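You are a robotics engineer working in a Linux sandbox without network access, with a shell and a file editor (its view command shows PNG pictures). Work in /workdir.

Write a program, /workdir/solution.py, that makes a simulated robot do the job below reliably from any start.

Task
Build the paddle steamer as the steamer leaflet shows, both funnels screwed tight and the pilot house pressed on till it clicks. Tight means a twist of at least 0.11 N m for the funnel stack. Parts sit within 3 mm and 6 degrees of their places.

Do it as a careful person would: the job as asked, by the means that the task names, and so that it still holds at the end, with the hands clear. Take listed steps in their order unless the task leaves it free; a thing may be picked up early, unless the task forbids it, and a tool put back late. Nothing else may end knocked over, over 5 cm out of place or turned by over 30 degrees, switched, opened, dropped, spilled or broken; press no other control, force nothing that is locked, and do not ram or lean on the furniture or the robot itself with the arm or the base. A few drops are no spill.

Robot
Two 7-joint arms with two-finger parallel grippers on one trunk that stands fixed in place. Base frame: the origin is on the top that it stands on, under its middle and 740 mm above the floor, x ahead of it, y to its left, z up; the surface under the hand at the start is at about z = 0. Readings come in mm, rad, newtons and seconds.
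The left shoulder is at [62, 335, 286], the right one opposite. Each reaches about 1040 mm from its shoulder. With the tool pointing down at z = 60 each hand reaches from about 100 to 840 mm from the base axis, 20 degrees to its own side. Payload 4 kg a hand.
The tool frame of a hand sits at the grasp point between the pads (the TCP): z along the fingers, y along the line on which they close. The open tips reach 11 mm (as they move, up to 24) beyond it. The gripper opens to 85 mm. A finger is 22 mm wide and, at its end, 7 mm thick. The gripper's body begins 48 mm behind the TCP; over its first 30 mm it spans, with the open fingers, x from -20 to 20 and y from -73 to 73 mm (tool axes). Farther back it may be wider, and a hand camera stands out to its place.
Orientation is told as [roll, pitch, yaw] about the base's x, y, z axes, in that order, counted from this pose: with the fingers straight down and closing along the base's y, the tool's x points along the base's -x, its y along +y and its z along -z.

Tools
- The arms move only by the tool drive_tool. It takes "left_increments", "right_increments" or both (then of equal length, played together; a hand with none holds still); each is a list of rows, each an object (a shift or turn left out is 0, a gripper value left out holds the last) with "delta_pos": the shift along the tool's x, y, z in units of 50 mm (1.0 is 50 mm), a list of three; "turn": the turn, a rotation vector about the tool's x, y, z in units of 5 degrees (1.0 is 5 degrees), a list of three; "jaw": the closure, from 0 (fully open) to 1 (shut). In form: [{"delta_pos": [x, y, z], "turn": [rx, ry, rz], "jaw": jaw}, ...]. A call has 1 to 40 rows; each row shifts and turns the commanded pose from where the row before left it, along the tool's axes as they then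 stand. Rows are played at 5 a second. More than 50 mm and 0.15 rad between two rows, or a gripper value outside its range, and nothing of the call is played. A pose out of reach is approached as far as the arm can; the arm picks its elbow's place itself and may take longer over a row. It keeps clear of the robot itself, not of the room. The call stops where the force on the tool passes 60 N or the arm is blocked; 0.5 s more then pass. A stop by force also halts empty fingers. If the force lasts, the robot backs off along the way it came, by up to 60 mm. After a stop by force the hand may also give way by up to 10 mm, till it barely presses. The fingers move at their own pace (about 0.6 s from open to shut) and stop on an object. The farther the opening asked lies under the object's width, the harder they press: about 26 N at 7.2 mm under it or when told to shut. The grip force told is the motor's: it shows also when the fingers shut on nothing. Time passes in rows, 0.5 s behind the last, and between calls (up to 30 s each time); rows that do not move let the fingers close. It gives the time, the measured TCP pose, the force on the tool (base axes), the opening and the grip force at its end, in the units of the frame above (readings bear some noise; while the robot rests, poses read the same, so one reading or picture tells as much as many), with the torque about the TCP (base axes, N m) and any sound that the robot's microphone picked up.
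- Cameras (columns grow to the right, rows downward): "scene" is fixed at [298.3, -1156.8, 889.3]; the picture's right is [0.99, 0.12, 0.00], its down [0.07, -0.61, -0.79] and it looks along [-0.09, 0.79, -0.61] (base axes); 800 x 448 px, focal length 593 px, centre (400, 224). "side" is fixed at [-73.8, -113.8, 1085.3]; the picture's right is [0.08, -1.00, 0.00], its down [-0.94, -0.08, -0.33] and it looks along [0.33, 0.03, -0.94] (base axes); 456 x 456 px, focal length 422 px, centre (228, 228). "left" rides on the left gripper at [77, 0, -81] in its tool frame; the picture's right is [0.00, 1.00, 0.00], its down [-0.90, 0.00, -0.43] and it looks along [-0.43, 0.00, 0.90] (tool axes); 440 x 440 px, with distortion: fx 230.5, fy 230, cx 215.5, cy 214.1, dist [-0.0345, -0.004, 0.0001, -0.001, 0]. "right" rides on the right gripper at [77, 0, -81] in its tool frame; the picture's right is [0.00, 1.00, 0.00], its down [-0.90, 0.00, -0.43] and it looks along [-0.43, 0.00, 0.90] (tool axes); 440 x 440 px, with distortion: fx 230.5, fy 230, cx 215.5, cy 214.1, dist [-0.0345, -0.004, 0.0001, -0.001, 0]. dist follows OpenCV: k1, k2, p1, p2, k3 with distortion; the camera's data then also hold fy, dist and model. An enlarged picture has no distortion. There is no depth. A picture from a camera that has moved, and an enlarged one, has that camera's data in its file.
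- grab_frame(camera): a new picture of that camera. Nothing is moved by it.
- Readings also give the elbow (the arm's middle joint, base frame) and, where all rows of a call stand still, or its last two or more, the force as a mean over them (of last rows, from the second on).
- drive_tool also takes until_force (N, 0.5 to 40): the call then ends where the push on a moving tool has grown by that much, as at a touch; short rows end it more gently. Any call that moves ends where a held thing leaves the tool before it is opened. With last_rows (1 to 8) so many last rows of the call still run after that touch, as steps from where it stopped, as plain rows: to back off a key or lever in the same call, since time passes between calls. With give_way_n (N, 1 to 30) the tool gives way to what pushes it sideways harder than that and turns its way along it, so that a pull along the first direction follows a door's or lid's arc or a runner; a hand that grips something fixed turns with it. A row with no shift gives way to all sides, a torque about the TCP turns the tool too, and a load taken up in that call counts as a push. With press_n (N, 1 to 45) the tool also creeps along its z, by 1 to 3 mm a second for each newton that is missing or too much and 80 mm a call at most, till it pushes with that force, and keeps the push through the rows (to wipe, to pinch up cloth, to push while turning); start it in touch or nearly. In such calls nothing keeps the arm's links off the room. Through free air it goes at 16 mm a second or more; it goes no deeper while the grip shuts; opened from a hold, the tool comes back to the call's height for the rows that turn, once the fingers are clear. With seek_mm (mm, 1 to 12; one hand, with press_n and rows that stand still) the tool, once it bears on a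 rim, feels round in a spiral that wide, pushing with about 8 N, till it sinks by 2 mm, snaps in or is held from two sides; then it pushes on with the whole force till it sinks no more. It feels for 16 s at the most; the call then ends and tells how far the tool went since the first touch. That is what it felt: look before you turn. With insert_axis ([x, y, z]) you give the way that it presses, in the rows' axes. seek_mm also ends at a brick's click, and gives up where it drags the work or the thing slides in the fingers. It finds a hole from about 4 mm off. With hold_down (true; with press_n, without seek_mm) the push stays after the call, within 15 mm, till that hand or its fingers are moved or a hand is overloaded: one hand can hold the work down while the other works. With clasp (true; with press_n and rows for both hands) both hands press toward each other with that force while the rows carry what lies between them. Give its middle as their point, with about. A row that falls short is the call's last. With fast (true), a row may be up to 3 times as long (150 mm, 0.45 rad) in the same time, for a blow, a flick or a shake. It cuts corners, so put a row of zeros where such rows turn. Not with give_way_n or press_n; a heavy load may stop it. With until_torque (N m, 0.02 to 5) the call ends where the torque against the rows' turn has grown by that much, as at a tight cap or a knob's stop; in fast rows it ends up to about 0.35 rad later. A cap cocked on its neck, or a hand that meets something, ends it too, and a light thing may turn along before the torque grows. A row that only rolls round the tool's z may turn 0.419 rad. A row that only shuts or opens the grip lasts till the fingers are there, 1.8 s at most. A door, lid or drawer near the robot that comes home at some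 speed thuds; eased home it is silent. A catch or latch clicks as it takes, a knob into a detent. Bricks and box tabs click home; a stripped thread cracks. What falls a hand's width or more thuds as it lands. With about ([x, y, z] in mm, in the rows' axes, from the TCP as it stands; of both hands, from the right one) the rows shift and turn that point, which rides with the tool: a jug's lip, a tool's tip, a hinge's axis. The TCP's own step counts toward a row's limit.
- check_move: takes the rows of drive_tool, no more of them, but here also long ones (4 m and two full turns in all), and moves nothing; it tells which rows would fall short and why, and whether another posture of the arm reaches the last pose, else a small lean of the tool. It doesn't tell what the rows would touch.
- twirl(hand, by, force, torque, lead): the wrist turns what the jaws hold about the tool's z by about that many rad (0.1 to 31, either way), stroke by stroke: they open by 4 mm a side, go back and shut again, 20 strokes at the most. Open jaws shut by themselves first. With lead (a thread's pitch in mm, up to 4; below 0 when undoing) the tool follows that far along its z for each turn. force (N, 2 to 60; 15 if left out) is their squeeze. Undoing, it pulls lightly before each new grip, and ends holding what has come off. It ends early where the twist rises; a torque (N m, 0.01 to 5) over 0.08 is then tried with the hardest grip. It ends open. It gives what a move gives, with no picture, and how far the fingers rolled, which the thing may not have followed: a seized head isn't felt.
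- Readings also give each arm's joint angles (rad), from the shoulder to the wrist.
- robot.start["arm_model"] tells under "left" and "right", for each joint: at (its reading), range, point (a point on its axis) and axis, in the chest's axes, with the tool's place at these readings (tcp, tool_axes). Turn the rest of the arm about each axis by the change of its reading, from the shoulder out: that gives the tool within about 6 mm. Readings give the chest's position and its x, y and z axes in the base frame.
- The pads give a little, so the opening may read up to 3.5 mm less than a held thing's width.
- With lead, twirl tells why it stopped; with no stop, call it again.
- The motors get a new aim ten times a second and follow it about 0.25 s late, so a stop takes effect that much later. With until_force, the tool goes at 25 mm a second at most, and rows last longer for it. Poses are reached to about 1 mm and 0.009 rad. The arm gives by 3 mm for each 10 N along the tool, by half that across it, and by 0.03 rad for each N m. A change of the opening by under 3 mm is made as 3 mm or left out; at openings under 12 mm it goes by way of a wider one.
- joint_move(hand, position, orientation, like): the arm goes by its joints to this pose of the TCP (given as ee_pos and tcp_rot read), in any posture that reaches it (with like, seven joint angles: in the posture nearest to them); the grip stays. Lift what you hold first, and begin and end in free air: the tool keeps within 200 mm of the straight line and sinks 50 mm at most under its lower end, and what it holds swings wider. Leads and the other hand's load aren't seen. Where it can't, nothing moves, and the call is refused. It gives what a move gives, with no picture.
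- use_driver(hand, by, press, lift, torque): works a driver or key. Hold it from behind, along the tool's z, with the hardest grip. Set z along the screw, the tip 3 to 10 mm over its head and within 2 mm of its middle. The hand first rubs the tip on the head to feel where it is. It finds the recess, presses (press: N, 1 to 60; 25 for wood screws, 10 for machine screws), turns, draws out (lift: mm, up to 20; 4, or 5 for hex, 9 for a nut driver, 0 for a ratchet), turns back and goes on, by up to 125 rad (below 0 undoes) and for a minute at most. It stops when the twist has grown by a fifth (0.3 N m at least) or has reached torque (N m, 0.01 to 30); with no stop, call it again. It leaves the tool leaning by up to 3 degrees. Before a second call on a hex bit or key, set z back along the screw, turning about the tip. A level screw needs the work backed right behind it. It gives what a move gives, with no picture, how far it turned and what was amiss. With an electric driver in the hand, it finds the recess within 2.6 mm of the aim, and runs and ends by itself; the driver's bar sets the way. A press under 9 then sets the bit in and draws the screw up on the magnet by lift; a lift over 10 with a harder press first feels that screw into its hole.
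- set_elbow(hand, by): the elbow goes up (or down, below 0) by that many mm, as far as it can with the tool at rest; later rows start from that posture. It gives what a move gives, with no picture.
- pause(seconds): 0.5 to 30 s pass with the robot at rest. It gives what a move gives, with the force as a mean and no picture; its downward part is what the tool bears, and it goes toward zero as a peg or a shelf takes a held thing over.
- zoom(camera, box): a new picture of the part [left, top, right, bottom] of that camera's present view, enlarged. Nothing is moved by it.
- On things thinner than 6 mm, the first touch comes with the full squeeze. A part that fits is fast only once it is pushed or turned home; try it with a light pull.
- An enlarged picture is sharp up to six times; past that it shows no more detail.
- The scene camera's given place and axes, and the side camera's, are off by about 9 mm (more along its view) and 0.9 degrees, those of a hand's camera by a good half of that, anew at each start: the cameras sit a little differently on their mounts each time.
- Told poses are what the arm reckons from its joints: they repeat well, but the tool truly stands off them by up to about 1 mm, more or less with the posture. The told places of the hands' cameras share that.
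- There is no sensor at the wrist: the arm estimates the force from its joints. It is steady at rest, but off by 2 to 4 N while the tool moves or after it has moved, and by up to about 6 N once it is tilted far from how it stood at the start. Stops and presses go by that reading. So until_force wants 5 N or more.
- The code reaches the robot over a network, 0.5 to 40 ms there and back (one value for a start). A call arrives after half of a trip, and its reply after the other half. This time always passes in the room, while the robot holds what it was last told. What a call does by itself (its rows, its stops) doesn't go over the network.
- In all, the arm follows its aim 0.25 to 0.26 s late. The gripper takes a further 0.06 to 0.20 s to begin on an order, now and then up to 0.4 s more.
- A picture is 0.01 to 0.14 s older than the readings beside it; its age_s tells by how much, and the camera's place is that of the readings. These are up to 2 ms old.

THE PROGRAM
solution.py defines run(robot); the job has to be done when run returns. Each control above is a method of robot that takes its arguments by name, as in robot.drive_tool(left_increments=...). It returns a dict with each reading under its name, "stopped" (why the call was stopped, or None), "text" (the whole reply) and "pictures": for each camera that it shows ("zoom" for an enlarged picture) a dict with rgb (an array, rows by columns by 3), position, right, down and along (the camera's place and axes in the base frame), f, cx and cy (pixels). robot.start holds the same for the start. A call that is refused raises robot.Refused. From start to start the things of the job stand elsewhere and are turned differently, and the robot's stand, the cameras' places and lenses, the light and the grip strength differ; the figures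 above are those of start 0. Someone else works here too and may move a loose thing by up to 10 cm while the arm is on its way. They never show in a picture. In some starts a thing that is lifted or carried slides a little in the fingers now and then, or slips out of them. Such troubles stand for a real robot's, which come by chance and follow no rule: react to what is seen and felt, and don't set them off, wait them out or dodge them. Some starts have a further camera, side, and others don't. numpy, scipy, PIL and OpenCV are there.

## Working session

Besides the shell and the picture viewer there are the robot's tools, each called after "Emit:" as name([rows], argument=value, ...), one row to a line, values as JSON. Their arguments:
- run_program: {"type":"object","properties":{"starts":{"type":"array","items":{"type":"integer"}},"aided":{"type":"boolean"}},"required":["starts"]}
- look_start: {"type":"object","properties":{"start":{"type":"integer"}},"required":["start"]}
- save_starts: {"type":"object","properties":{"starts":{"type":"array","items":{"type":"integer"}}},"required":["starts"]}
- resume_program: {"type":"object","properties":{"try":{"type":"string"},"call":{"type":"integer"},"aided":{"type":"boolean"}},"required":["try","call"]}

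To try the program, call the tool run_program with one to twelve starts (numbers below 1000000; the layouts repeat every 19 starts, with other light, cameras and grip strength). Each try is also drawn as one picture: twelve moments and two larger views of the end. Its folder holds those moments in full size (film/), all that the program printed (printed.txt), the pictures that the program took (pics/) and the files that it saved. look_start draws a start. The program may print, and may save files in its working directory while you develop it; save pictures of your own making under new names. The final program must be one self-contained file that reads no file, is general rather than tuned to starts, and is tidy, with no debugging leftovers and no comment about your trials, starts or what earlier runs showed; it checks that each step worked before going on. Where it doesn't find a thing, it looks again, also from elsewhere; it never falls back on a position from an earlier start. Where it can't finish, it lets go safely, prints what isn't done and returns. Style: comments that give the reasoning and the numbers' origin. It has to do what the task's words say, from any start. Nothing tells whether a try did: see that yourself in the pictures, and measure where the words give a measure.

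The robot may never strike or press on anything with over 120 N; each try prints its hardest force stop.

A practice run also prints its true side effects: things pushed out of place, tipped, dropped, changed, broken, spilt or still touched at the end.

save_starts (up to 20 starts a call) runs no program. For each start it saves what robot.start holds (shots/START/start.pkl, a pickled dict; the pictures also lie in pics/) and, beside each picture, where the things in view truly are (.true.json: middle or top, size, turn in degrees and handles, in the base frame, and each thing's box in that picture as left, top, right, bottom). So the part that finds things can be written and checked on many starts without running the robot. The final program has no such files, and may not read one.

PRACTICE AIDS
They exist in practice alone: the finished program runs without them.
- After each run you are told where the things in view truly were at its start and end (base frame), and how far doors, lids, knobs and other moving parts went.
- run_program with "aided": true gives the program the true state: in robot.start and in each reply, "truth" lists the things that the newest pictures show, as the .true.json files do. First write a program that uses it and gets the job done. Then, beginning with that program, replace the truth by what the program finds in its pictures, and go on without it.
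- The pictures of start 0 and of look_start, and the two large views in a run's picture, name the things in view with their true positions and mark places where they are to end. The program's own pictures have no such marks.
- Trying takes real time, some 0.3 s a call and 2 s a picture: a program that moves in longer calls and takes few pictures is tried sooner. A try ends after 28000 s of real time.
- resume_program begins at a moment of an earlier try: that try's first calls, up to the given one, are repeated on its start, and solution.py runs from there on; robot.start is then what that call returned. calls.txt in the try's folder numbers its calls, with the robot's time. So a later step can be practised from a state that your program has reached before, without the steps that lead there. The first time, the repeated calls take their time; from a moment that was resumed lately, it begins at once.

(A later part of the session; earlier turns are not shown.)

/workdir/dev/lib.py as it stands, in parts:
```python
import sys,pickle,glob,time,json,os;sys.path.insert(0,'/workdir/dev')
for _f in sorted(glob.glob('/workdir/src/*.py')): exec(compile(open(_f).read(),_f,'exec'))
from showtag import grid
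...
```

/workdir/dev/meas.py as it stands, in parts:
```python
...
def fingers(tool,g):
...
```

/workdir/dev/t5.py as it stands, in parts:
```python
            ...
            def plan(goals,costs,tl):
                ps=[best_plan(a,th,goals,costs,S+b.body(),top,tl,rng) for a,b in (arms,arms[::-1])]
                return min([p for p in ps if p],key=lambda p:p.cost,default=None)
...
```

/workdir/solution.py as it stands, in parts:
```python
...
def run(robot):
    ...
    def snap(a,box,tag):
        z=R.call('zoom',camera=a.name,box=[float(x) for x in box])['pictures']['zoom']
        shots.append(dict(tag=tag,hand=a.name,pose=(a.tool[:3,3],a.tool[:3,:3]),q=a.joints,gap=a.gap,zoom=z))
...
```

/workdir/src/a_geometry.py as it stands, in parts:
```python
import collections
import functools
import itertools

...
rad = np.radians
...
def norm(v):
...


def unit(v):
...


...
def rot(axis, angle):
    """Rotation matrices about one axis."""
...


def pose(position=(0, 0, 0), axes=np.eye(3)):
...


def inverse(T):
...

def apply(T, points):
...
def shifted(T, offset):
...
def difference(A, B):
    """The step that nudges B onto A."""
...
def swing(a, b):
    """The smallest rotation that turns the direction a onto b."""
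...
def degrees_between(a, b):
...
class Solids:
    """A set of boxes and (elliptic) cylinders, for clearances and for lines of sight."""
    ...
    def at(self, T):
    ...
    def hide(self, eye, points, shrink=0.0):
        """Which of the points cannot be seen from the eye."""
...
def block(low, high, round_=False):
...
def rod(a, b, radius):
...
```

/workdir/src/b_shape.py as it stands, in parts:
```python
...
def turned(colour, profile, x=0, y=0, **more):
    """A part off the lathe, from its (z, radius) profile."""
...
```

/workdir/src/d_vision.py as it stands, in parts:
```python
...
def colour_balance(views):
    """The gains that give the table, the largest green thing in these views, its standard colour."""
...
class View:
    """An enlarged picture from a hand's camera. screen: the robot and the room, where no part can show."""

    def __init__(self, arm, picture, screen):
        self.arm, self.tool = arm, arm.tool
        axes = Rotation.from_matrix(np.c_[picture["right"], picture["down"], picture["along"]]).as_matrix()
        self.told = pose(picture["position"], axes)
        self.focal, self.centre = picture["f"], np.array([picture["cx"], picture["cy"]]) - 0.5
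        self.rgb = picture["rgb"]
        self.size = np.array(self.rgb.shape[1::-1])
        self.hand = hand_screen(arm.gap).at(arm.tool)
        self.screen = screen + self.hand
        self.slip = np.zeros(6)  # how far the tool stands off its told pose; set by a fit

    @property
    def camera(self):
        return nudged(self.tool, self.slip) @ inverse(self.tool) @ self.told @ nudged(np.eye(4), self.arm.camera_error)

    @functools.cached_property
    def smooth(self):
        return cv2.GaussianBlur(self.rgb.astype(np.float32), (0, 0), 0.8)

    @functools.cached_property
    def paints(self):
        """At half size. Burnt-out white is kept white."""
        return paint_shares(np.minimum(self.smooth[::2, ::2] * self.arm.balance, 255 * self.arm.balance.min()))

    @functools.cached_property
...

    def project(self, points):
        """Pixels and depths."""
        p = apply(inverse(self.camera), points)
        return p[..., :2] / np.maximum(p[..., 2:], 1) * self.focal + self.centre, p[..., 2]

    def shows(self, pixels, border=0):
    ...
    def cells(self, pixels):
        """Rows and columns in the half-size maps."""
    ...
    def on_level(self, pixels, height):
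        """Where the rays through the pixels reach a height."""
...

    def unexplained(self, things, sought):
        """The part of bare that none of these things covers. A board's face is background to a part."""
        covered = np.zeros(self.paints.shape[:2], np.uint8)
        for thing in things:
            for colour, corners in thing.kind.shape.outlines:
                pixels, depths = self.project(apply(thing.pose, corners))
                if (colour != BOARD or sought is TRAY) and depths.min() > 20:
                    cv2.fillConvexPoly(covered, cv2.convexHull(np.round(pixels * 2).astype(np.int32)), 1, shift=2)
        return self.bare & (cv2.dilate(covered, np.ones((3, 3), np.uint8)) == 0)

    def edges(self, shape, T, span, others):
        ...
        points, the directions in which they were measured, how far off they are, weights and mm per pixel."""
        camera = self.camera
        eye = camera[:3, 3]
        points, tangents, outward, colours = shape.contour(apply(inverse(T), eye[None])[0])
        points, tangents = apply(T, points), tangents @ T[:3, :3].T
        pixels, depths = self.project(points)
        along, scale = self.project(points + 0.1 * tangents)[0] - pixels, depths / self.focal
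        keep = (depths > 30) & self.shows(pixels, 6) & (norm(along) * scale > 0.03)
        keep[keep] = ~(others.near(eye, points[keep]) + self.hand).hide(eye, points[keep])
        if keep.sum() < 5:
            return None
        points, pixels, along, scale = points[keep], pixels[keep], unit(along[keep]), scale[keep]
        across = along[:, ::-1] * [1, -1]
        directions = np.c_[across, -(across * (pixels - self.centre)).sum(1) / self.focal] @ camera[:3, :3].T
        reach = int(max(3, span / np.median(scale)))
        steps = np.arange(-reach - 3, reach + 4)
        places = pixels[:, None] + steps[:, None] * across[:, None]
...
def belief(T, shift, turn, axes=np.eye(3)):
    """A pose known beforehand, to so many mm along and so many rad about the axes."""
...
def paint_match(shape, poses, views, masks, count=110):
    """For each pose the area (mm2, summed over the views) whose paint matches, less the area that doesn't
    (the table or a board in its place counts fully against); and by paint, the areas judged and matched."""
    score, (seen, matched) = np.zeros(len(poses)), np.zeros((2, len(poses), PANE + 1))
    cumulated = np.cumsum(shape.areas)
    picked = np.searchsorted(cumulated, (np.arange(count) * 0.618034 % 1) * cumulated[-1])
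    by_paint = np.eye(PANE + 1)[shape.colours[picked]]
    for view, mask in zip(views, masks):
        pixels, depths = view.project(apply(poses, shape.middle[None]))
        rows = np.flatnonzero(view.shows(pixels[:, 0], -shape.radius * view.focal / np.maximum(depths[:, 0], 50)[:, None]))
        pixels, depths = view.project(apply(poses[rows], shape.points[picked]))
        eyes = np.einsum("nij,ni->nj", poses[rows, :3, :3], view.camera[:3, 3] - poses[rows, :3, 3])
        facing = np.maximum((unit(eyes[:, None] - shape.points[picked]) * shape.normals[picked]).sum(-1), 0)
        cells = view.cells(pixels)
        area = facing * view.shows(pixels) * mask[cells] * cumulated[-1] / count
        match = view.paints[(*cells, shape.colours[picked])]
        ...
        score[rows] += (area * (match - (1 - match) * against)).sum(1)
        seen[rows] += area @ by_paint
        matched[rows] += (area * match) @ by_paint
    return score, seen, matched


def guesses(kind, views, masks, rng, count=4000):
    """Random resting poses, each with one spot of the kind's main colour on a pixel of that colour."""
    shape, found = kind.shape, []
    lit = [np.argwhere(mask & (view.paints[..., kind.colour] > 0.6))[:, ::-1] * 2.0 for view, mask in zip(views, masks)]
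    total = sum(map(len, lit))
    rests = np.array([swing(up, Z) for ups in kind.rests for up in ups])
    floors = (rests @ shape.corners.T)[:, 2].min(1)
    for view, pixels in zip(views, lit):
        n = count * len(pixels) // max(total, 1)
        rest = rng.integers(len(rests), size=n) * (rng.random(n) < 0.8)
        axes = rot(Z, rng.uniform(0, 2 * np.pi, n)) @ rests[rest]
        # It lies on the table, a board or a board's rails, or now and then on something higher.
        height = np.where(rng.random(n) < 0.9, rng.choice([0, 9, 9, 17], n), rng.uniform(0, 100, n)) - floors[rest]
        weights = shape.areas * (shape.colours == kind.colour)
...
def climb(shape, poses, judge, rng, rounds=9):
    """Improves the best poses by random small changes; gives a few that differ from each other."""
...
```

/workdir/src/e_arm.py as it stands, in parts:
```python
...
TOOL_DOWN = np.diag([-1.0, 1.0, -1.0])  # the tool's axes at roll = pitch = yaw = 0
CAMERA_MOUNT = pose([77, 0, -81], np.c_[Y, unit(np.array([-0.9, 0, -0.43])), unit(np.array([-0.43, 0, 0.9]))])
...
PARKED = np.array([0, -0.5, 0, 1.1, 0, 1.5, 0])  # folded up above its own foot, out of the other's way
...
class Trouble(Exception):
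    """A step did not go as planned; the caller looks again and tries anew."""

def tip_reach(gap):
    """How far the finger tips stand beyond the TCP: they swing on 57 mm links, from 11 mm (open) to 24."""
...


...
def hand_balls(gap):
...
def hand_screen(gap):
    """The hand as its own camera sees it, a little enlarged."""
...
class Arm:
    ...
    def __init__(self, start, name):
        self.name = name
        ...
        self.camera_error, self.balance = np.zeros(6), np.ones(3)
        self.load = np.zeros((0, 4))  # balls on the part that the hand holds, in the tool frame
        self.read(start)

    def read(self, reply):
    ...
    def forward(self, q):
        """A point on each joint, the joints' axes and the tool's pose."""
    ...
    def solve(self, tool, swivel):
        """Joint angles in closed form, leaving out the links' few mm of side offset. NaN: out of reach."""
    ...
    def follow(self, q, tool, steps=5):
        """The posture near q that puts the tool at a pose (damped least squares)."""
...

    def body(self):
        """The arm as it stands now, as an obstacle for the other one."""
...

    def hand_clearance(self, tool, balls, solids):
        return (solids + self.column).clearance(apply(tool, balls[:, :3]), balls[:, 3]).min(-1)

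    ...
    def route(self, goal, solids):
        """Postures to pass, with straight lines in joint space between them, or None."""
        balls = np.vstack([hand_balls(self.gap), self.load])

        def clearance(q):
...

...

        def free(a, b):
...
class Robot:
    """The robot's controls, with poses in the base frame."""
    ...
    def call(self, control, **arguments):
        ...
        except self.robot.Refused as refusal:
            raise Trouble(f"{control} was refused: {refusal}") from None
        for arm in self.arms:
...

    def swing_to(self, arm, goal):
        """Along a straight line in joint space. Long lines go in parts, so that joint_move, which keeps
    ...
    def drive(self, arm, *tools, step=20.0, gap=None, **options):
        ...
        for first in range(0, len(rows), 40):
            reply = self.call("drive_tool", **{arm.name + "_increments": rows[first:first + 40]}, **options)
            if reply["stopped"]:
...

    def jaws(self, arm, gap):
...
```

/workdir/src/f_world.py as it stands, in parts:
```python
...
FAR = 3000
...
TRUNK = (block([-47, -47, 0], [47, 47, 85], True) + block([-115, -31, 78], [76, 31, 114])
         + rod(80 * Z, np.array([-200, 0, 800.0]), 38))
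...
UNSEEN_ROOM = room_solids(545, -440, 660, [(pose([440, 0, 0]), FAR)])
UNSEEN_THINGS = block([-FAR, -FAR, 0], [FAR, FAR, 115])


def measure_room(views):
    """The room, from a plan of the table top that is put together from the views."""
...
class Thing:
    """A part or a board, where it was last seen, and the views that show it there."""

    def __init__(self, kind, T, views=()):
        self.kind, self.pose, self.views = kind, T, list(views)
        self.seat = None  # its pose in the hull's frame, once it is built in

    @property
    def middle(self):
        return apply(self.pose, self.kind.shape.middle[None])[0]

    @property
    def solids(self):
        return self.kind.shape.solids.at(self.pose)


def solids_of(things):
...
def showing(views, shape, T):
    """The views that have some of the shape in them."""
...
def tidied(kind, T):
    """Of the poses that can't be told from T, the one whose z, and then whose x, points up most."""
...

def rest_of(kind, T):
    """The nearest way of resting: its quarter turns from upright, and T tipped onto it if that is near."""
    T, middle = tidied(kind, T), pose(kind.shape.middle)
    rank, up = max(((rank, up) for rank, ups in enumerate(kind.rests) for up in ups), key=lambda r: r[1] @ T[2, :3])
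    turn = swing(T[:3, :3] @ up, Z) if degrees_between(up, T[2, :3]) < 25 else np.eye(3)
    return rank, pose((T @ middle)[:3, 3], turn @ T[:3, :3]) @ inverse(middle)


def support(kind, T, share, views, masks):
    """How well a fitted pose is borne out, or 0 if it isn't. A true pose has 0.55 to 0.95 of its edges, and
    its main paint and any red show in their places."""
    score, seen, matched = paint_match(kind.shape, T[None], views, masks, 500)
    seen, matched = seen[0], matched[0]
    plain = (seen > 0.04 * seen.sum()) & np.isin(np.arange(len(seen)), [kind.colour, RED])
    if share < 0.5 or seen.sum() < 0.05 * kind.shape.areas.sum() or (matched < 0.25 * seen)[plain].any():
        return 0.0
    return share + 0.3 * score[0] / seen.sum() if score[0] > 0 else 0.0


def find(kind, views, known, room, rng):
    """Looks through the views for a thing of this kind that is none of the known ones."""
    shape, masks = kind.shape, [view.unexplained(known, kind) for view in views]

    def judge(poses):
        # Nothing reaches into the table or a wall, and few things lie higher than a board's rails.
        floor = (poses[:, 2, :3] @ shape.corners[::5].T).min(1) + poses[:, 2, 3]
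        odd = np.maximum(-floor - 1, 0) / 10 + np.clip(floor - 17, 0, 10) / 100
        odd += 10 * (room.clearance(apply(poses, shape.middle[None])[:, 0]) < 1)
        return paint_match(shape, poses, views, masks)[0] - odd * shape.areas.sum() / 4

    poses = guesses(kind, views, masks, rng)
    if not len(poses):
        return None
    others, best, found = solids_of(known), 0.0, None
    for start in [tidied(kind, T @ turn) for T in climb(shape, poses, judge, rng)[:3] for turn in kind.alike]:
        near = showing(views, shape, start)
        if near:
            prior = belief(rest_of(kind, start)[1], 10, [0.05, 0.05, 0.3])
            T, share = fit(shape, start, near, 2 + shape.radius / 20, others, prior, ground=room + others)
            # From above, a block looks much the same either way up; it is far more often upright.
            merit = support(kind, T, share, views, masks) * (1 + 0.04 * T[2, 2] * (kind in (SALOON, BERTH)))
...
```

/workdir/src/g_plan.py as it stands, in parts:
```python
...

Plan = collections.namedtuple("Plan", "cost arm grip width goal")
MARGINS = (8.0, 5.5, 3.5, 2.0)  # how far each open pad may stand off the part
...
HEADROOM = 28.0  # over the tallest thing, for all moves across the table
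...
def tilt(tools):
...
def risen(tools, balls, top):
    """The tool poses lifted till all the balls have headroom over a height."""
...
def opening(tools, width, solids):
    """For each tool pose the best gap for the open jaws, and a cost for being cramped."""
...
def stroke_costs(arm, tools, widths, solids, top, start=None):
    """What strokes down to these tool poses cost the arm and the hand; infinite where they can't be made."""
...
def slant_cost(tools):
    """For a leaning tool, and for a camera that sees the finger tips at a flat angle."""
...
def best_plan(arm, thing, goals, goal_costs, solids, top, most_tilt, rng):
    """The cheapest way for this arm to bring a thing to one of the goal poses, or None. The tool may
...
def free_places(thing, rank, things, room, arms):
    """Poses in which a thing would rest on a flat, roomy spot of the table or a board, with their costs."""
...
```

```bash
cd /workdir; python3 - <<'E'
p='src/d_vision.py';s=open(p).read()
s=s.replace('''screen: the robot and the room, where no part can show."""''','''screen: the robot, and whatever it holds."""''')
s=s.replace('''        self.hand = hand_screen(arm.gap).at(arm.tool)
        self.screen = screen + self.hand
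''','''        self.screen = screen
''')
a=s.index("    @functools.cached_property\n    def bare");b=s.index("    def project")
s=s[:a]+s[b:]
s=s.replace('''    def unexplained(self, things, sought):
        """The part of bare that none of these things covers. A board's face is background to a part."""
        covered = np.zeros(self.paints.shape[:2], np.uint8)
''','''    def unexplained(self, things, sought, room, level):
        """Where, at half size, the view is free down to a level and none of these things shows.
        A board's face is background to a part."""
        grid = np.stack(np.meshgrid(*[np.arange(2.5, size, 6) for size in self.size]), -1)
        covered = (self.screen + room).hide(self.camera[:3, 3], self.on_level(grid, level))
        covered = cv2.dilate(covered.astype(np.uint8), np.ones((3, 3), np.uint8))
        covered = cv2.resize(covered, self.paints.shape[1::-1], interpolation=cv2.INTER_NEAREST)
''').replace("return self.bare & (cv2.dilate(covered, np.ones((3, 3), np.uint8)) == 0)","return cv2.dilate(covered, np.ones((3, 3), np.uint8)) == 0")
s=s.replace("~(others.near(eye, points[keep]) + self.hand).hide(eye, points[keep])","~(others + self.screen).near(eye, points[keep]).hide(eye, points[keep])")
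s=s.replace('''(the table or a board in its place counts fully against); and by paint, the areas judged and matched."""
    score, (seen, matched) = np.zeros(len(poses)), np.zeros((2, len(poses), PANE + 1))
    cumulated = np.cumsum(shape.areas)
''','''(the table or a board in its place counts fully against)."""
    score, cumulated = np.zeros(len(poses)), np.cumsum(shape.areas)
''').replace("    by_paint = np.eye(PANE + 1)[shape.colours[picked]]\n","").replace('''        seen[rows] += area @ by_paint
        matched[rows] += (area * match) @ by_paint
    return score, seen, matched
''','''    return score


def paint_seen(shape, T, views, others):
    """By paint, the area of a shape that is in plain sight in the views, and how much of that matches."""
    points, normals = apply(T, shape.points + 0.3 * shape.normals), shape.normals @ T[:3, :3].T
    seen, matched = np.zeros((2, PANE + 1))
    for view in views:
        eye, (pixels, depths) = view.camera[:3, 3], view.project(points)
        area = shape.areas * np.maximum((unit(eye - points) * normals).sum(1), 0) * view.shows(pixels) * (depths > 20)
        facing = points[area > 0]
        area[area > 0] *= ~(others + view.screen + shape.core.at(T)).near(eye, facing).hide(eye, facing)
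        seen += np.bincount(shape.colours, area, PANE + 1)
        matched += np.bincount(shape.colours, area * view.paints[(*view.cells(pixels), shape.colours)], PANE + 1)
    return seen, matched
''')
open(p,'w').write(s)

p='src/e_arm.py';s=open(p).read()
a=s.index("    def body(self):");b=s.index("    def hand_clearance")
s=s[:a]+'''    def links(self, q):
        p = self.forward(q)[0]
        return self.column + rod(p[1], p[3] + 60 * unit(p[3] - p[1]), 72) + rod(p[3], p[5] + 55 * unit(p[5] - p[3]), 62)

    def body(self, q):
        """The whole arm, as an obstacle for the other one."""
        p, _, tool = self.forward(q)
        return (self.links(q) + rod(p[5], tool[:3, 3] - 130 * tool[:3, 2], 52)
                + (block([-58, -55, -200], [102, 55, -72]) + block([-22, -75, -90], [22, 75, 24])).at(tool))

    @property
    def balls(self):
        """The hand with what it holds."""
        load = apply(self.grip, self.held.kind.shape.corners[::5]) if self.held else np.zeros((0, 3))
        return np.vstack([hand_balls(self.gap), np.c_[load, np.zeros(len(load))]])

'''+s[b:]
s=s.replace("        self.load = np.zeros((0, 4))  # balls on the part that the hand holds, in the tool frame\n","        self.held, self.grip = None, None  # the thing in the hand, and its pose in the tool frame\n        lens = start[\"pictures\"][name]\n        self.focal, self.centre, self.picture_size = lens[\"f\"], np.array([lens[\"cx\"], lens[\"cy\"]]), len(lens[\"rgb\"])\n")
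s=s.replace("        balls = np.vstack([hand_balls(self.gap), self.load])\n","        balls = self.balls\n")
open(p,'w').write(s)

p='src/f_world.py';s=open(p).read()
s=s.replace("UNSEEN_THINGS = block([-FAR, -FAR, 0], [FAR, FAR, 115])\n","")
s=s.replace('''    """A part or a board, where it was last seen, and the views that show it there."""

    def __init__(self, kind, T, views=()):
        self.kind, self.pose, self.views = kind, T, list(views)
''','''    """A part or a board, and where it was last seen."""

    def __init__(self, kind, T):
        self.kind, self.pose = kind, T
''').replace('''    @property
    def solids(self):
        return self.kind''','''    @property
    def corners(self):
        return apply(self.pose, self.kind.shape.corners)

    @property
    def solids(self):
        return self.kind''')
s=s[:s.index('def rest_of')]+'''def rest_of(kind, T):
    """The nearest way of resting: its quarter turns from upright, and T tipped onto it if that is near."""
    axes, middle = tidied(kind, T)[:3, :3], pose(kind.shape.middle)
    rank, up = max(((rank, axes @ up) for rank, ups in enumerate(kind.rests) for up in ups), key=lambda r: r[1][2])
    turn = swing(up, Z) if degrees_between(up, Z) < 25 else np.eye(3)
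    return rank, pose((T @ middle)[:3, 3], turn @ T[:3, :3]) @ inverse(middle)


def support(kind, T, share, views, others):
    """How well a fitted pose is borne out, or 0 if it isn't. A true pose has 0.55 to 0.95 of its edges, and
    its main paint and any red show in their places."""
    seen, matched = paint_seen(kind.shape, T, views, others)
    plain = (seen > 0.04 * seen.sum()) & np.isin(np.arange(len(seen)), [kind.colour, RED])
    if seen.sum() < 0.02 * kind.shape.areas.sum() or (matched < 0.25 * seen)[plain].any():
        return 0.0
    merit = share + 0.5 * matched.sum() / seen.sum()
    return merit if merit > 0.75 else 0.0


def settle(kind, starts, views, others, room, span):
    """Fits a thing at rest from each of the starting poses; gives the pose that is best borne out, or None."""
    best, found = 0.0, None
    for start in starts:
        near, level = showing(views, kind.shape, start), rest_of(kind, start)[1]
        if not near:
            continue
        if kind in (HULL, TRAY):  # these lie flat on the table
            prior, ground = belief(shifted(level, -level[2, 3] * Z), [20, 20, 0.8], [0.002, 0.002, 0.5]), None
        else:
            prior, ground = belief(level, 10, [0.03, 0.03, 0.3]), room + others
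        T, share = fit(kind.shape, start, near, span, others, prior, ground)
        # From above, a block looks much the same either way up; it is far more often upright.
        merit = support(kind, T, share, near, others) * (1 + 0.04 * T[2, 2] * (kind in (SALOON, BERTH)))
        if merit > best:
            best, found = merit, T
    return found


def find(kind, views, known, room, rng):
    """Looks through the views for a thing of this kind that is none of the known ones; gives its pose."""
    shape, others = kind.shape, solids_of(known)

    def judge(poses):
        # Nothing reaches into the table or a wall, and few things lie higher than a board's rails.
        floor = (poses[:, 2, :3] @ shape.corners[::5].T).min(1) + poses[:, 2, 3]
        odd = np.maximum(-floor - 1, 0) / 10 + np.clip(floor - 17, 0, 10) / 100
        odd += 10 * (room.clearance(apply(poses, shape.middle[None])[:, 0]) < 1)
        return paint_match(shape, poses, views, masks) - odd * shape.areas.sum() / 4

    # First only against the table; then also against the foot of the leaflets, whose print can mislead.
    for level in (3.0, 45.0):
        masks = [view.unexplained(known, kind, room, level) for view in views]
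        poses = guesses(kind, views, masks, rng)
        if len(poses):
            starts = [tidied(kind, T @ turn) for T in climb(shape, poses, judge, rng)[:3] for turn in kind.alike]
            T = settle(kind, starts, views, others, room, 2 + shape.radius / 20)
            if T is not None:
                return tidied(kind, T)
    return None


# Large things are looked for first, so that their colours can't pass for a small one's.
KIT = [HULL, SALOON, DECK, BERTH, ROOF, WHEEL, TRAY, TRAY, HOUSE, FUNNEL, FUNNEL, BARREL, BARREL, FLAGSTAFF]
'''
open(p,'w').write(s)

p='src/g_plan.py';s=open(p).read()
s=s.replace('"cost arm grip width goal"','"cost arm tool width goal"')
open(p,'w').write(s)
p='dev/t5.py';s=open(p).read()
s=s.replace("p.grip","p.tool").replace("b.body()","b.body(PARKED)")
open(p,'w').write(s)
E
cat > src/h_eyes.py <<'E'

# ----------------------------------------------------------------------------------------------
# Getting about, and keeping track of the things on the table.
# ----------------------------------------------------------------------------------------------

# Directions to look from: straight above, and rings at 70, 55 and 40 degrees over the table.
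SIGHTS = np.concatenate([[rot(Y, 0.03) @ Z]] + [ANY_TURN[::2] @ rot(Y, rad(slant)) @ Z for slant in (20, 35, 50)])


class Scout(Robot):
    """The robot with what it knows of the room and the things in it."""

    def __init__(self, robot):
        super().__init__(robot)
        self.rng = np.random.default_rng(0)
        self.room, self.things, self.hull = UNSEEN_ROOM, [], None

    def standing(self, *but):
        return [thing for thing in self.things if thing not in (*but, *(arm.held for arm in self.arms))]

    @property
    def top(self):
        return max([POST_TOP] + [thing.corners[:, 2].max() for thing in self.standing()])

    def solids(self, arm, *but):
        """All that this arm has to keep off while the other one is parked."""
        return self.room + self.other(arm).body(PARKED) + solids_of(self.standing(*but))

    def airspace(self, arm):
        """Things may be moved at any time, so crossing moves keep over the tallest of them everywhere."""
        other = self.other(arm)
        return self.room + other.body(other.joints) + block([-FAR, -FAR, 0], [FAR, FAR, self.top])

    def rise(self, arm):
        high = risen(arm.tool, arm.balls, self.top)
        if high[2, 3] > arm.tool[2, 3] + 8:
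            reply = self.drive(arm, high)
            if reply["stopped"]:
                raise Trouble(f"the {arm.name} hand was stopped on its way up: {reply['stopped']}")

    def travel(self, arm, q):
        self.rise(arm)
        route = arm.route(q, self.airspace(arm))
        if route is None:
            raise NoWay(f"the {arm.name} arm has no free way")
        for stop in route:
            self.swing_to(arm, stop)

    def park(self, arm):
        if np.abs(arm.joints - PARKED).max() > 0.2:
            self.travel(arm, PARKED)

    def go(self, arm, tools, costs=0.0, postures=None):
        """Goes to the cheapest of these tool poses that can be reached, and tells which it is."""
        self.park(self.other(arm))
        solids = self.airspace(arm)
        if postures is None:
            postures, more = arm.postures(tools[:, None], solids)
            costs = costs + more + np.where(arm.hand_clearance(tools, arm.balls, solids) > 12, 0, np.inf)
        for k in np.argsort(costs)[:min(np.isfinite(costs).sum(), 6)]:
            with contextlib.suppress(NoWay):
                self.travel(arm, arm.follow(postures[k], tools[k]))
                return k
        raise NoWay(f"the {arm.name} arm can't get there")

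    def zoom(self, arm, low, side, held_hides=True):
        picture = self.call("zoom", camera=arm.name, box=[*map(float, low), *map(float, np.add(low, side))])
        other = self.other(arm)
        screen = hand_screen(arm.gap).at(arm.tool) + arm.links(arm.joints) + other.body(other.joints) + TRUNK
        if arm.held and held_hides:
            screen += arm.held.kind.shape.solids.at(arm.tool @ arm.grip)
        return View(arm, picture["pictures"]["zoom"], screen)

    def snap(self, arm, points, border, held_hides=True):
        """Enlarged pictures of the points and a border (mm) round them; a long stretch takes two."""
        p = apply(inverse(arm.tool @ CAMERA_MOUNT), points)
        pixels, size = p[:, :2] / np.maximum(p[:, 2:], 1) * arm.focal + arm.centre, arm.picture_size
        shown = (np.abs(pixels - size / 2) < size / 2).all(1)
        if not shown.any():
            return []
        pixels, pad = pixels[shown], 6 + border * arm.focal / np.median(p[shown, 2])
        along = pixels[:, np.ptp(pixels, axis=0).argmax()]
        near = along < (along.min() + along.max()) / 2
        views = []
        for part in (pixels[near], pixels[~near]) if np.ptp(along) > 150 else (pixels,):
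            side = np.clip(np.ptp(part, axis=0).max() + 2 * pad, size / 6, size)
            views.append(self.zoom(arm, np.clip((part.min(0) + part.max(0) - side) / 2, 0, size - side), side, held_hides))
        return views

    def look(self, arm, middle, direction, distance, wrist=None):
        """Brings the camera to where it sees a place from about that direction. The place comes to lie a
        little above the picture's middle, clear of the fingers."""
        axes = np.array([swing(Z, -sight) for sight in SIGHTS])[:, None] @ ANY_TURN[::2] @ rot(X, -0.2)
        tools = (pose(middle + distance * SIGHTS[:, None], axes) @ inverse(CAMERA_MOUNT)).reshape(-1, 4, 4)
        blocked = (self.room + self.other(arm).body(PARKED) + arm.column).hide(middle + 20 * Z, middle + distance * SIGHTS)
        costs = np.repeat(degrees_between(SIGHTS, direction) / 12 + 10 * blocked, 12) + np.maximum(tilt(tools) - 60, 0) / 20
        if wrist is not None:
            costs += np.nan_to_num(np.abs(arm.solve(tools, np.zeros(len(tools)))[:, 6] - wrist))
        self.go(arm, tools, costs)

    def sweep(self, arm):
        """Pictures of this arm's half of the table. The camera looks back towards the robot, so that the
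        fingers hide nothing, from stations that are within the free space of any stand."""
        views = []
        for y in (410, 270, 130) if arm.side > 0 else (-370, -235, -100):
            self.go(arm, pose([330, y, 370], rot(Z, np.pi) @ rot(Y, rad([0, 8])) @ TOOL_DOWN), np.array([0, 1]))
            views += [self.zoom(arm, (left, 18), 250) for left in (0, 190)]
        return views

    def calibrate(self, arm, views):
        """Finds how the camera sits on its mount, from the hull seen from four sides with the wrist turned."""
        for _ in range(3):
            T = find(HULL, views, [], self.room, self.rng)
            if T is None:
                views = self.sweep(arm) + self.sweep(self.other(arm))
                continue
            taken = []
            for way, wrist in ((Z, 0), (0.6 * Y + Z, -1.5), (Z - 0.6 * X, 0), (Z - 0.6 * Y, 1.5)):
                self.look(arm, T[:3, 3] + 40 * Z, T[:3, :3] @ way, 270, wrist)
                views = [view for x in (-100, 0, 100) for view in self.snap(arm, apply(T, np.array([[x, 0, 40]])), 64)]
                taken += views
            level = rest_of(HULL, T)[1]
            prior = belief(shifted(level, -level[2, 3] * Z), [50, 50, 0.5], [0.002, 0.002, 1])
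            if fit(HULL.shape, prior[0], taken, 16, Solids(), prior, calibrate=True)[1] > 0.8:
                return
            arm.camera_error = np.zeros(6)  # the hull was moved meanwhile
        raise Trouble("the hull was not found")

    def survey(self):
        """Finds the room and all the things in it."""
        for arm in self.arms:  # a hand may start close over a leaflet
            self.drive(arm, shifted(arm.tool, [-30, 0, 60]), step=45)
        views = []
        for arm in self.arms:
            own = self.sweep(arm)
            arm.balance = colour_balance(own)
            views += own
        self.room = measure_room(views)
        for arm in reversed(self.arms):
            self.calibrate(arm, views)
        self.room = measure_room(views)
        missing = [kind for kind in KIT if not self.spot(kind, views)]
        for kind in missing:
            with contextlib.suppress(Trouble):  # it is looked for again when its turn comes
                self.search(kind, np.array([300, 300 if kind in (BARREL, WHEEL, SALOON, DECK) else -300, 0]))
        self.hull = next((thing for thing in self.things if thing.kind is HULL), None)
        if not self.hull:
            raise Trouble("the hull was not found")

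    def spot(self, kind, views):
        T = find(kind, views, self.standing(), self.room, self.rng)
        if T is not None:
            self.things.append(Thing(kind, T))
            return self.things[-1]
        return None

    def search(self, kind, near):
        """Looks for a thing, first where it is thought to be and then farther and farther off."""
        places = np.array(list(itertools.product((130, 390), range(-560, 700, 205), [0])), float)
        for place in [near * [1, 1, 0], *places[np.argsort(norm(places - near))]]:
            arm, views = min(self.arms, key=lambda arm: abs(place[1] - 0.5 * arm.shoulder[1])), []
            if self.room.clearance(place[None] + 30 * Z)[0] < -60:
                continue
            for way in (Z + 0.4 * X, Z - 0.4 * arm.side * Y):
                with contextlib.suppress(NoWay):
                    self.look(arm, place, way, 340)
                    views += self.snap(arm, place[None], 165)
            thing = self.spot(kind, views)
            if thing:
                return thing
        raise Trouble(f"the {kind.name} is nowhere to be seen")

    def track(self, thing, views, span, turns=np.eye(4)[None]):
        """Fits a thing to fresh views, and tells whether it is still about there."""
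        T = settle(thing.kind, thing.pose @ turns, views, solids_of(self.standing(thing)), self.room, span)
        if T is not None:
            self.put(thing, T)
        return T is not None

    def put(self, thing, T):
        """Notes a new pose; all that is built in goes with the hull."""
        thing.pose = T
        for part in self.things:
            if thing is self.hull and part.seat is not None:
                part.pose = T @ part.seat

    def regain(self, thing, arm):
        """Finds a thing that is no longer where it was: in the present view if possible."""
        riders = [part for part in self.things if thing is self.hull and part.seat is not None]
        self.things = [other for other in self.things if other not in (thing, *riders)]
        try:
            self.rise(arm)
            found = self.spot(thing.kind, self.snap(arm, thing.middle[None], 150)) or self.search(thing.kind, thing.middle)
            self.things.remove(found)
        finally:
            self.things += [thing, *riders]
        self.put(thing, found.pose)
E
cat > src/i_build.py <<'E'

# ----------------------------------------------------------------------------------------------
# Building.
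# ----------------------------------------------------------------------------------------------

TOUCH = 8.0  # N; the force reading is off by up to 4 N in motion
TWIST = 0.17  # N m: half as much again as "tight", to cover the error of the torque reading


class Builder(Scout):

    def plan(self, thing, seat):
        """Straight to its seat if that can be done, else to a free spot, standing as upright as it can."""
        def best(goals, costs, most_tilt):
            plans = [best_plan(arm, thing, goals, costs + (np.abs(arm.joints - PARKED).max() < 0.2),
                               self.solids(arm, thing), self.top, most_tilt, self.rng) for arm in self.arms]
            return min(filter(None, plans), key=lambda plan: plan.cost, default=None)

        kind = thing.kind
        thing.pose, rank = tidied(kind, thing.pose), rest_of(kind, thing.pose)[0]
        if rank == 0:
            plan = best(self.hull.pose @ seat @ kind.same, np.zeros(len(kind.same)), (47, 1 if kind is FUNNEL else 47))
            if plan:
                return plan._replace(goal=None)
        for rank in range(rank + 1):
            plan = best(*free_places(thing, rank, self.standing(), self.room, self.arms), (62, 62))
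            if plan:
                return plan
        raise Trouble(f"there is no room to take hold of the {kind.name}")

    def over(self, arm, tools, widths, solids, costs=0.0):
        """Goes high over the best of these tool poses, in a posture that serves for the stroke down to it."""
        q, more = stroke_costs(arm, tools, np.broadcast_to(widths, len(tools)), solids, self.top)
        return self.go(arm, risen(tools, arm.balls, self.top), costs + more + slant_cost(tools), q)

    def lower(self, arm, tool, gap=None):
        """Down through what should be free air."""
        if self.drive(arm, tool, step=5, gap=gap, until_force=1.5 * TOUCH)["stopped"]:
            raise Trouble(f"the {arm.name} hand met something on its way down")

    def land(self, arm, tool):
        """A move ends up to 1 mm off, so it is corrected."""
        for _ in range(4):
            error = difference(tool, arm.tool)
            if norm(error[:2]) < 0.3 and abs(error[2]) < 0.6 and norm(error[3:]) < 0.005:
                break
            self.drive(arm, tool, step=3)

    def reach(self, thing, plan):
        """Brings the open jaws round a thing, looking at it three times on the way down.
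        False: it turned out to lie otherwise, and the plan is void."""
        arm, kind, planned, views = plan.arm, thing.kind, thing.pose, []
        self.over(arm, thing.pose[None] @ plan.tool, plan.width, self.solids(arm, thing))
        for lift in (thing.corners[:, 2].max() + 12, None, None):
            fresh = self.snap(arm, thing.corners, 6 if views else 15)
            if not (self.track(thing, fresh, 3) if views else self.track(thing, fresh, 6, kind.alike)):
                self.regain(thing, arm)
                return False
            if views:
                self.track(thing, views + fresh, 1)
            views += fresh
            tool = thing.pose @ plan.tool
            gap, cost = opening(tool[None], plan.width, self.solids(arm, thing))
            change = difference(thing.pose, planned)
            if norm(change[:3]) > 20 or norm(change[3:]) > 0.2 or cost[0] == np.inf:
                return False
            if lift:
                self.lower(arm, risen(tool, hand_balls(gap[0]), lift - HEADROOM), gap[0])
            elif norm(difference(tool, arm.tool)[:3]) > 1:
                self.drive(arm, pose([*tool[:2, 3], arm.tool[2, 3]], tool[:3, :3]), gap=gap[0])
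                self.lower(arm, tool)
        return True

    def grasp(self, arm, thing, width):
        self.jaws(arm, 0)
        if not -5 < arm.gap - width < 2:  # the pads give by up to 3.5 mm
            self.jaws(arm, width + 12)
            raise Trouble(f"the jaws did not close well on the {thing.kind.name}")
        arm.held, arm.grip, arm.width = thing, inverse(arm.tool) @ thing.pose, width

    def check_grip(self, arm):
        """Measures how the part sits in the hand; it may have slid."""
        kind, T = arm.held.kind, arm.tool @ arm.grip
        views = self.snap(arm, apply(T, kind.shape.corners), 8, held_hides=False)
        for span in (2, 5, 10):
            prior = belief(T, [5, 1, 5], [0.03, 0.15, 0.05], arm.tool[:3, :3])
            found, share = fit(kind.shape, T, views, span, Solids(), prior)
            if arm.gap > arm.width - 6 and support(kind, found, share, views, Solids()):
                arm.grip = inverse(arm.tool) @ found
                return
        raise Trouble(f"the {kind.name} is not in the hand as it should be")

    def let_go(self, arm):
        thing = arm.held
        gap = opening(arm.tool[None], arm.width, self.solids(arm))[0][0]
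        self.put(thing, arm.tool @ arm.grip)
        self.jaws(arm, gap)
        arm.held = None

    def feel_down(self, arm, tool, entry, end=-1.5):
        """Down to end mm over a tool pose, or till a touch; slowly where contact is to be expected, as a
        stop comes 0.25 s late. Gives the height left."""
        start = arm.tool[2, 3] - tool[2, 3]
        heights = np.r_[np.arange(start - 1, max(entry - 5, end), -1), np.arange(entry - 5, 3, -4), np.arange(min(3, entry - 5), end, -1), end]
        self.drive(arm, *shifted(tool, heights[:, None] * Z), step=5, until_force=TOUCH)
        return arm.tool[2, 3] - tool[2, 3]

    def set_down(self, arm, goal):
        """Stands the held part on a free spot."""
        thing = arm.held
        goals, costs = free_places(thing, rest_of(thing.kind, goal)[0], self.standing(), self.room, self.arms)
        tools = goals @ inverse(arm.grip)
        keep = tilt(tools) < 68
        goal = goals[keep][self.over(arm, tools[keep], arm.width, self.solids(arm), costs[keep])]
        for height in (15, 4):
            self.check_grip(arm)
            tool = goal @ inverse(arm.grip)
            self.lower(arm, shifted(tool, height * Z))
        if self.feel_down(arm, tool, 0, -3) > 3:
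            raise Trouble(f"the spot for the {thing.kind.name} was not free")
        self.let_go(arm)

    def find_hull(self, arm, views, span):
        if not self.track(self.hull, views, span):
            self.regain(self.hull, arm)
            raise Moved

    def fit_on(self, arm, seat):
        """Lines the held part up over its seat and lowers it there. Gives the seat as it is taken."""
        thing, kind = arm.held, arm.held.kind
        seats = seat @ kind.same
        tools = self.hull.pose @ seats @ inverse(arm.grip)
        keep = tilt(tools) < (8 if kind is FUNNEL else 55)
        k = self.over(arm, tools[keep], arm.width, self.solids(arm))
        seat, high, posture = seats[keep][k], arm.tool, arm.joints
        # The part hides its seat from right above, so the hull is first looked at from one side.
        self.go(arm, shifted(high, np.outer([-1, 1], high[:3, 1] * [1, 1, 0]) * (arm.width + 55)))
        views = self.snap(arm, self.hull.corners, 12)
        self.find_hull(arm, views, 6)
        self.travel(arm, posture)
        for last in (False, True):
            self.check_grip(arm)
            guide = apply(self.hull.pose @ seat, kind.shape.corners)
            views += self.snap(arm, self.hull.corners if kind.entry > 20 else guide, 8)
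            self.find_hull(arm, views, 2)
            tool = self.hull.pose @ seat @ inverse(arm.grip)
            if not last:
                self.lower(arm, shifted(tool, (kind.entry + 5) * Z))
        self.land(arm, shifted(tool, (kind.entry + 3) * Z))
        left = self.feel_down(arm, tool, kind.entry, 3 if kind is FUNNEL else -1.5)
        if left > (kind.entry - 1 if kind in (FUNNEL, HOUSE) else 1.5):
            raise Trouble(f"the {kind.name} stuck {left:.1f} mm over its seat")
        return seat

    def tighten(self, arm):
        for _ in range(3):
            reply = self.call("twirl", hand=arm.name, by=31.0, force=15, torque=TWIST, lead=THREAD_PITCH)
            if reply["stopped"]:
                break

    def press(self, arm):
        for force in (15, 25, 35, 45):
            reply = self.call("drive_tool", **{arm.name + "_increments": [{}] * 8}, press_n=force)
            if "click" in reply["text"]:
                break

    def inspect(self, arm, thing, seat):
        """Looks at a part from the side; gives how far it is off its seat, along and about the hull's axes."""
        kind = thing.kind
        side = self.hull.pose[:3, 1] * np.sign(self.hull.pose[:3, 1] @ (arm.shoulder - thing.middle))
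        self.look(arm, thing.middle, side + 0.8 * Z, 310)
        views = self.snap(arm, self.hull.corners, 12) + self.snap(arm, thing.corners, 12)
        self.find_hull(arm, views, 4)
        T = self.hull.pose @ seat
        others = solids_of(self.standing(thing))
        found, share = fit(kind.shape, T, views, 4, others, belief(T, 2, 0.05))
        support(kind, found, share, views, others)
        return difference(inverse(self.hull.pose) @ found, seat)

    def build_in(self, kind, seat):
        for _ in range(8):
            loose = [thing for thing in self.things if thing.kind is kind and thing.seat is None]
            thing = loose[0] if loose else self.search(kind, self.hull.middle)
            plan = self.plan(thing, seat)
            arm = plan.arm
            if not self.reach(thing, plan):
                continue
            self.grasp(arm, thing, plan.width)
            self.drive(arm, shifted(arm.tool, 15 * Z), step=5)
            self.rise(arm)
            self.check_grip(arm)
            if plan.goal is not None:
                self.set_down(arm, plan.goal)
                continue
            taken = self.fit_on(arm, seat)
            if kind is FUNNEL:
                self.tighten(arm)
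            if kind is HOUSE:
                self.press(arm)
            self.let_go(arm)
            thing.seat, thing.pose = taken, self.hull.pose @ taken
            self.inspect(arm, thing, taken)
            return
        raise Trouble(f"the {kind.name} could not be built in")


def run(robot):
    builder = Builder(robot)
    try:
        builder.survey()
        for kind, seat in STEPS:
            builder.build_in(kind, pose(seat))
    except Trouble as trouble:
        print("Not done:", trouble)
    for arm in builder.arms:
        builder.rise(arm)
E
python3 - <<'E'
p='/workdir/src/e_arm.py';s=open(p).read()
s=s.replace('''def tip_reach''','''class NoWay(Trouble):
    """A move can't be made, and nothing has moved."""


class Moved(Trouble):
    """The hull has been found somewhere else."""


def tip_reach''',1).replace('raise Trouble(f"{control} was refused','raise NoWay(f"{control} was refused')
s=s.replace("self.held, self.grip = None, None  # the thing in the hand, and its pose in the tool frame","self.held = self.grip = self.width = None  # the thing in the hand, its pose in the tool frame, its width there")
open(p,'w').write(s)
p='/workdir/src/a_geometry.py';s=open(p).read()
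s=s.replace("import collections\n","import collections\nimport contextlib\n");open(p,'w').write(s)
E
cat > dev/appendix.py <<'E'


# ---- development only: logging ----
import pickle, time, traceback
np.set_printoptions(precision=2, suppress=True, linewidth=200)
_LOG, _VIEWS, _EVENTS, _S = open('log.txt', 'w', buffering=1), [], [], dict(t=0, n=0, depth=0, truth=[], quiet=0)
_KINDS = dict(HULL=HULL, TRAY=TRAY, WHEEL=WHEEL, BARREL=BARREL, FUNNEL=FUNNEL, HOUSE=HOUSE, FLAGSTAFF=FLAGSTAFF, SALOON=SALOON, DECK=DECK, BERTH=BERTH, ROOF=ROOF)
def _name(x): return next(k for k, v in _KINDS.items() if v is x or v.shape is x)
def _say(*a): print(f"{_S['n']:4d} {_S['t']:6.1f} " + ' ' * _S['depth'] + ' '.join(map(str, a)), file=_LOG)
def _sol(s): return s and (s.poses.astype('f4'), s.halves.astype('f4'), s.round)
def _p(T): return f"{T[:3,3].round(1)} zyz{Rotation.from_matrix(T[:3,:3]@rot(Y,1e-6)).as_euler('ZYZ',degrees=True).round(1)}"
def _d(A, B): return (difference(A, B) * [1, 1, 1, 57.3, 57.3, 57.3]).round(2)
def _show(x):
    if isinstance(x, Thing): return f"{_name(x.kind)}@{x.middle.round()}"
    if isinstance(x, Kind): return _name(x)
    if isinstance(x, Arm): return x.name
    if isinstance(x, Plan): return f"plan {x.arm.name} cost {x.cost:.1f} w{x.width} tip{(x.tool@[0,0,tip_reach(x.width),1])[:3].round(1)} tilt{tilt(x.tool):.0f} {'direct' if x.goal is None else _p(x.goal)}"
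    if isinstance(x, np.ndarray): return _p(x) if x.shape == (4, 4) else str(x.round(3)) if x.size < 8 else '..'
    if isinstance(x, (list, Solids, dict)): return '..'
    return f"{x:.2f}" if isinstance(x, float) else str(x)
_View = View
class View(_View):
    def __init__(self, arm, picture, screen):
        _View.__init__(self, arm, picture, screen)
        self.index = len(_VIEWS)
        _VIEWS.append(dict(arm=arm.name, tool=arm.tool, picture={k: v for k, v in picture.items() if k != 'rgb'}, screen=_sol(screen), n=_S['n']))
_fit, _support, _find = fit, support, find
def fit(shape, T, views, span, others, prior=None, ground=None, calibrate=False):
    cal = {v.arm.name: (v.arm.camera_error, v.arm.balance) for v in views}
    out = _fit(shape, T, views, span, others, prior, ground, calibrate)
    _S['fit'] = f"e{len(_EVENTS)} fit {_name(shape)} v{views[0].index}-{views[-1].index} span{span:.0f} moved{_d(out[0], T)} share {out[1]:.2f}"
    _EVENTS.append(dict(kind=_name(shape), T=T, views=[v.index for v in views], span=span, others=_sol(others), prior=prior, ground=_sol(ground), calibrate=calibrate, out=out, cal=cal))
    if calibrate: _say(_S['fit'], views[-1].arm.camera_error * [1, 1, 1, 57.3, 57.3, 57.3])
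    return out
def support(kind, T, share, views, others):
    out = _support(kind, T, share, views, others)
    seen, matched = paint_seen(kind.shape, T, views, others)
    _say('~' * _S['quiet'] + _S['fit'], f"merit {out:.2f}", ' '.join(f"{i}:{b/a:.2f}" for i, (a, b) in enumerate(zip(seen, matched)) if a > .04 * seen.sum()))
    return out
def find(kind, views, known, room, rng):
    _S['quiet'] += 1
    T = _find(kind, views, known, room, rng)
    _S['quiet'] -= 1
    _EVENTS.append(dict(find=_name(kind), views=[v.index for v in views], known=[(_name(t.kind), t.pose) for t in known], room=_sol(room), out=T, cal={v.arm.name: (v.arm.camera_error, v.arm.balance) for v in views}))
    _say(f"e{len(_EVENTS)-1} find", _name(kind), None if T is None else f"{Thing(kind, T).middle.round(1)} {_p(T)}")
    return T
_call = Robot.call
def call(self, control, **arguments):
    _S['n'] += 1
    arm = next(a for a in self.arms if a.name in (arguments.get('hand'), arguments.get('camera')) or a.name + '_increments' in arguments)
    try: reply = _call(self, control, **arguments)
    except Trouble as e:
        _say('REFUSED', e); raise
    _S['t'] = reply.get('t', _S['t'])
    if control != 'zoom':
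        extra = {k: v for k, v in arguments.items() if k not in ('hand', 'position', 'orientation', 'like') and 'incr' not in k}
        odd = [l for l in reply['text'].split('\n') if not l.startswith(('left_', 'right_', 't:', 'chest'))]
        _say('>', control, arm.name[0], len(arguments.get(arm.name + '_increments', [])), extra or '', arm.tool[:3, 3], f"tilt{tilt(arm.tool):.0f} gap{arm.gap:.1f} F{arm.force} M{arm.moment}",
             f"err{_d(arm.tool, _S['aim'])}" if control == 'drive_tool' and 'aim' in _S else '', reply['stopped'] or '', '|', ' / '.join(odd)[:600])
        _S.setdefault('keys', set()).update(reply)
    return reply
Robot.call = call
_drive = Robot.drive
def drive(self, arm, *tools, **k):
    _S['aim'] = tools[-1]
    try: return _drive(self, arm, *tools, **k)
    finally: del _S['aim']
Robot.drive = drive
def _wrap(cls, name):
    f = getattr(cls, name)
    def g(self, *a, **k):
        _say('#', name, *map(_show, a)); _S['depth'] += 1; t0 = time.process_time()
        try: out = f(self, *a, **k)
        except Exception as e:
            if not hasattr(e, 'said'): _say('!!', name, type(e).__name__, e); e.said = 1
            raise
        finally: _S['depth'] -= 1
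        if out is not None: _say('=', name, _show(out), f"cpu{time.process_time()-t0:.0f}")
        return out
    setattr(cls, name, g)
for _n in ('calibrate', 'search', 'regain', 'park'): _n != 'park' and _wrap(Scout, _n)
for _n in [n for n in vars(Builder) if not n.startswith('_') and n not in ('lower', 'over', 'find_hull')]: _wrap(Builder, _n)
_run = run
def run(robot):
    try: _run(robot)
    except Exception:
        _say(traceback.format_exc()); print(traceback.format_exc()[-600:])
    finally:
        _say('keys', [k for k in _S.get('keys', ()) if not k.startswith(('left', 'right'))], 'cpu', time.process_time())
        pickle.dump(dict(views=_VIEWS, events=_EVENTS), open('events.pkl', 'wb'))
E
cat > dev/build.py <<'E'
import glob,sys
s=''.join(open(f).read().rstrip('\n')+'\n'+('\n' if not f.endswith('i_build.py') else '') for f in sorted(glob.glob('/workdir/src/*.py')))
import re
s=re.sub(r'\n{4,}','\n\n\n',s)
if 'final' not in sys.argv:
    s+=open('/workdir/dev/appendix.py').read()
    for f in sys.argv[1:]: s+=open(f).read()
compile(s,'solution.py','exec');open('/workdir/solution.py','w').write(s);print(len(s.splitlines()),'lines')
E
python3 dev/build.py; cd /tmp && python3 -c "exec(open('/workdir/solution.py').read())"; python3 -m pyflakes /workdir/solution.py 2>&1 | head
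```

```text
1841 lines
python3.13: No module named pyflakes
```

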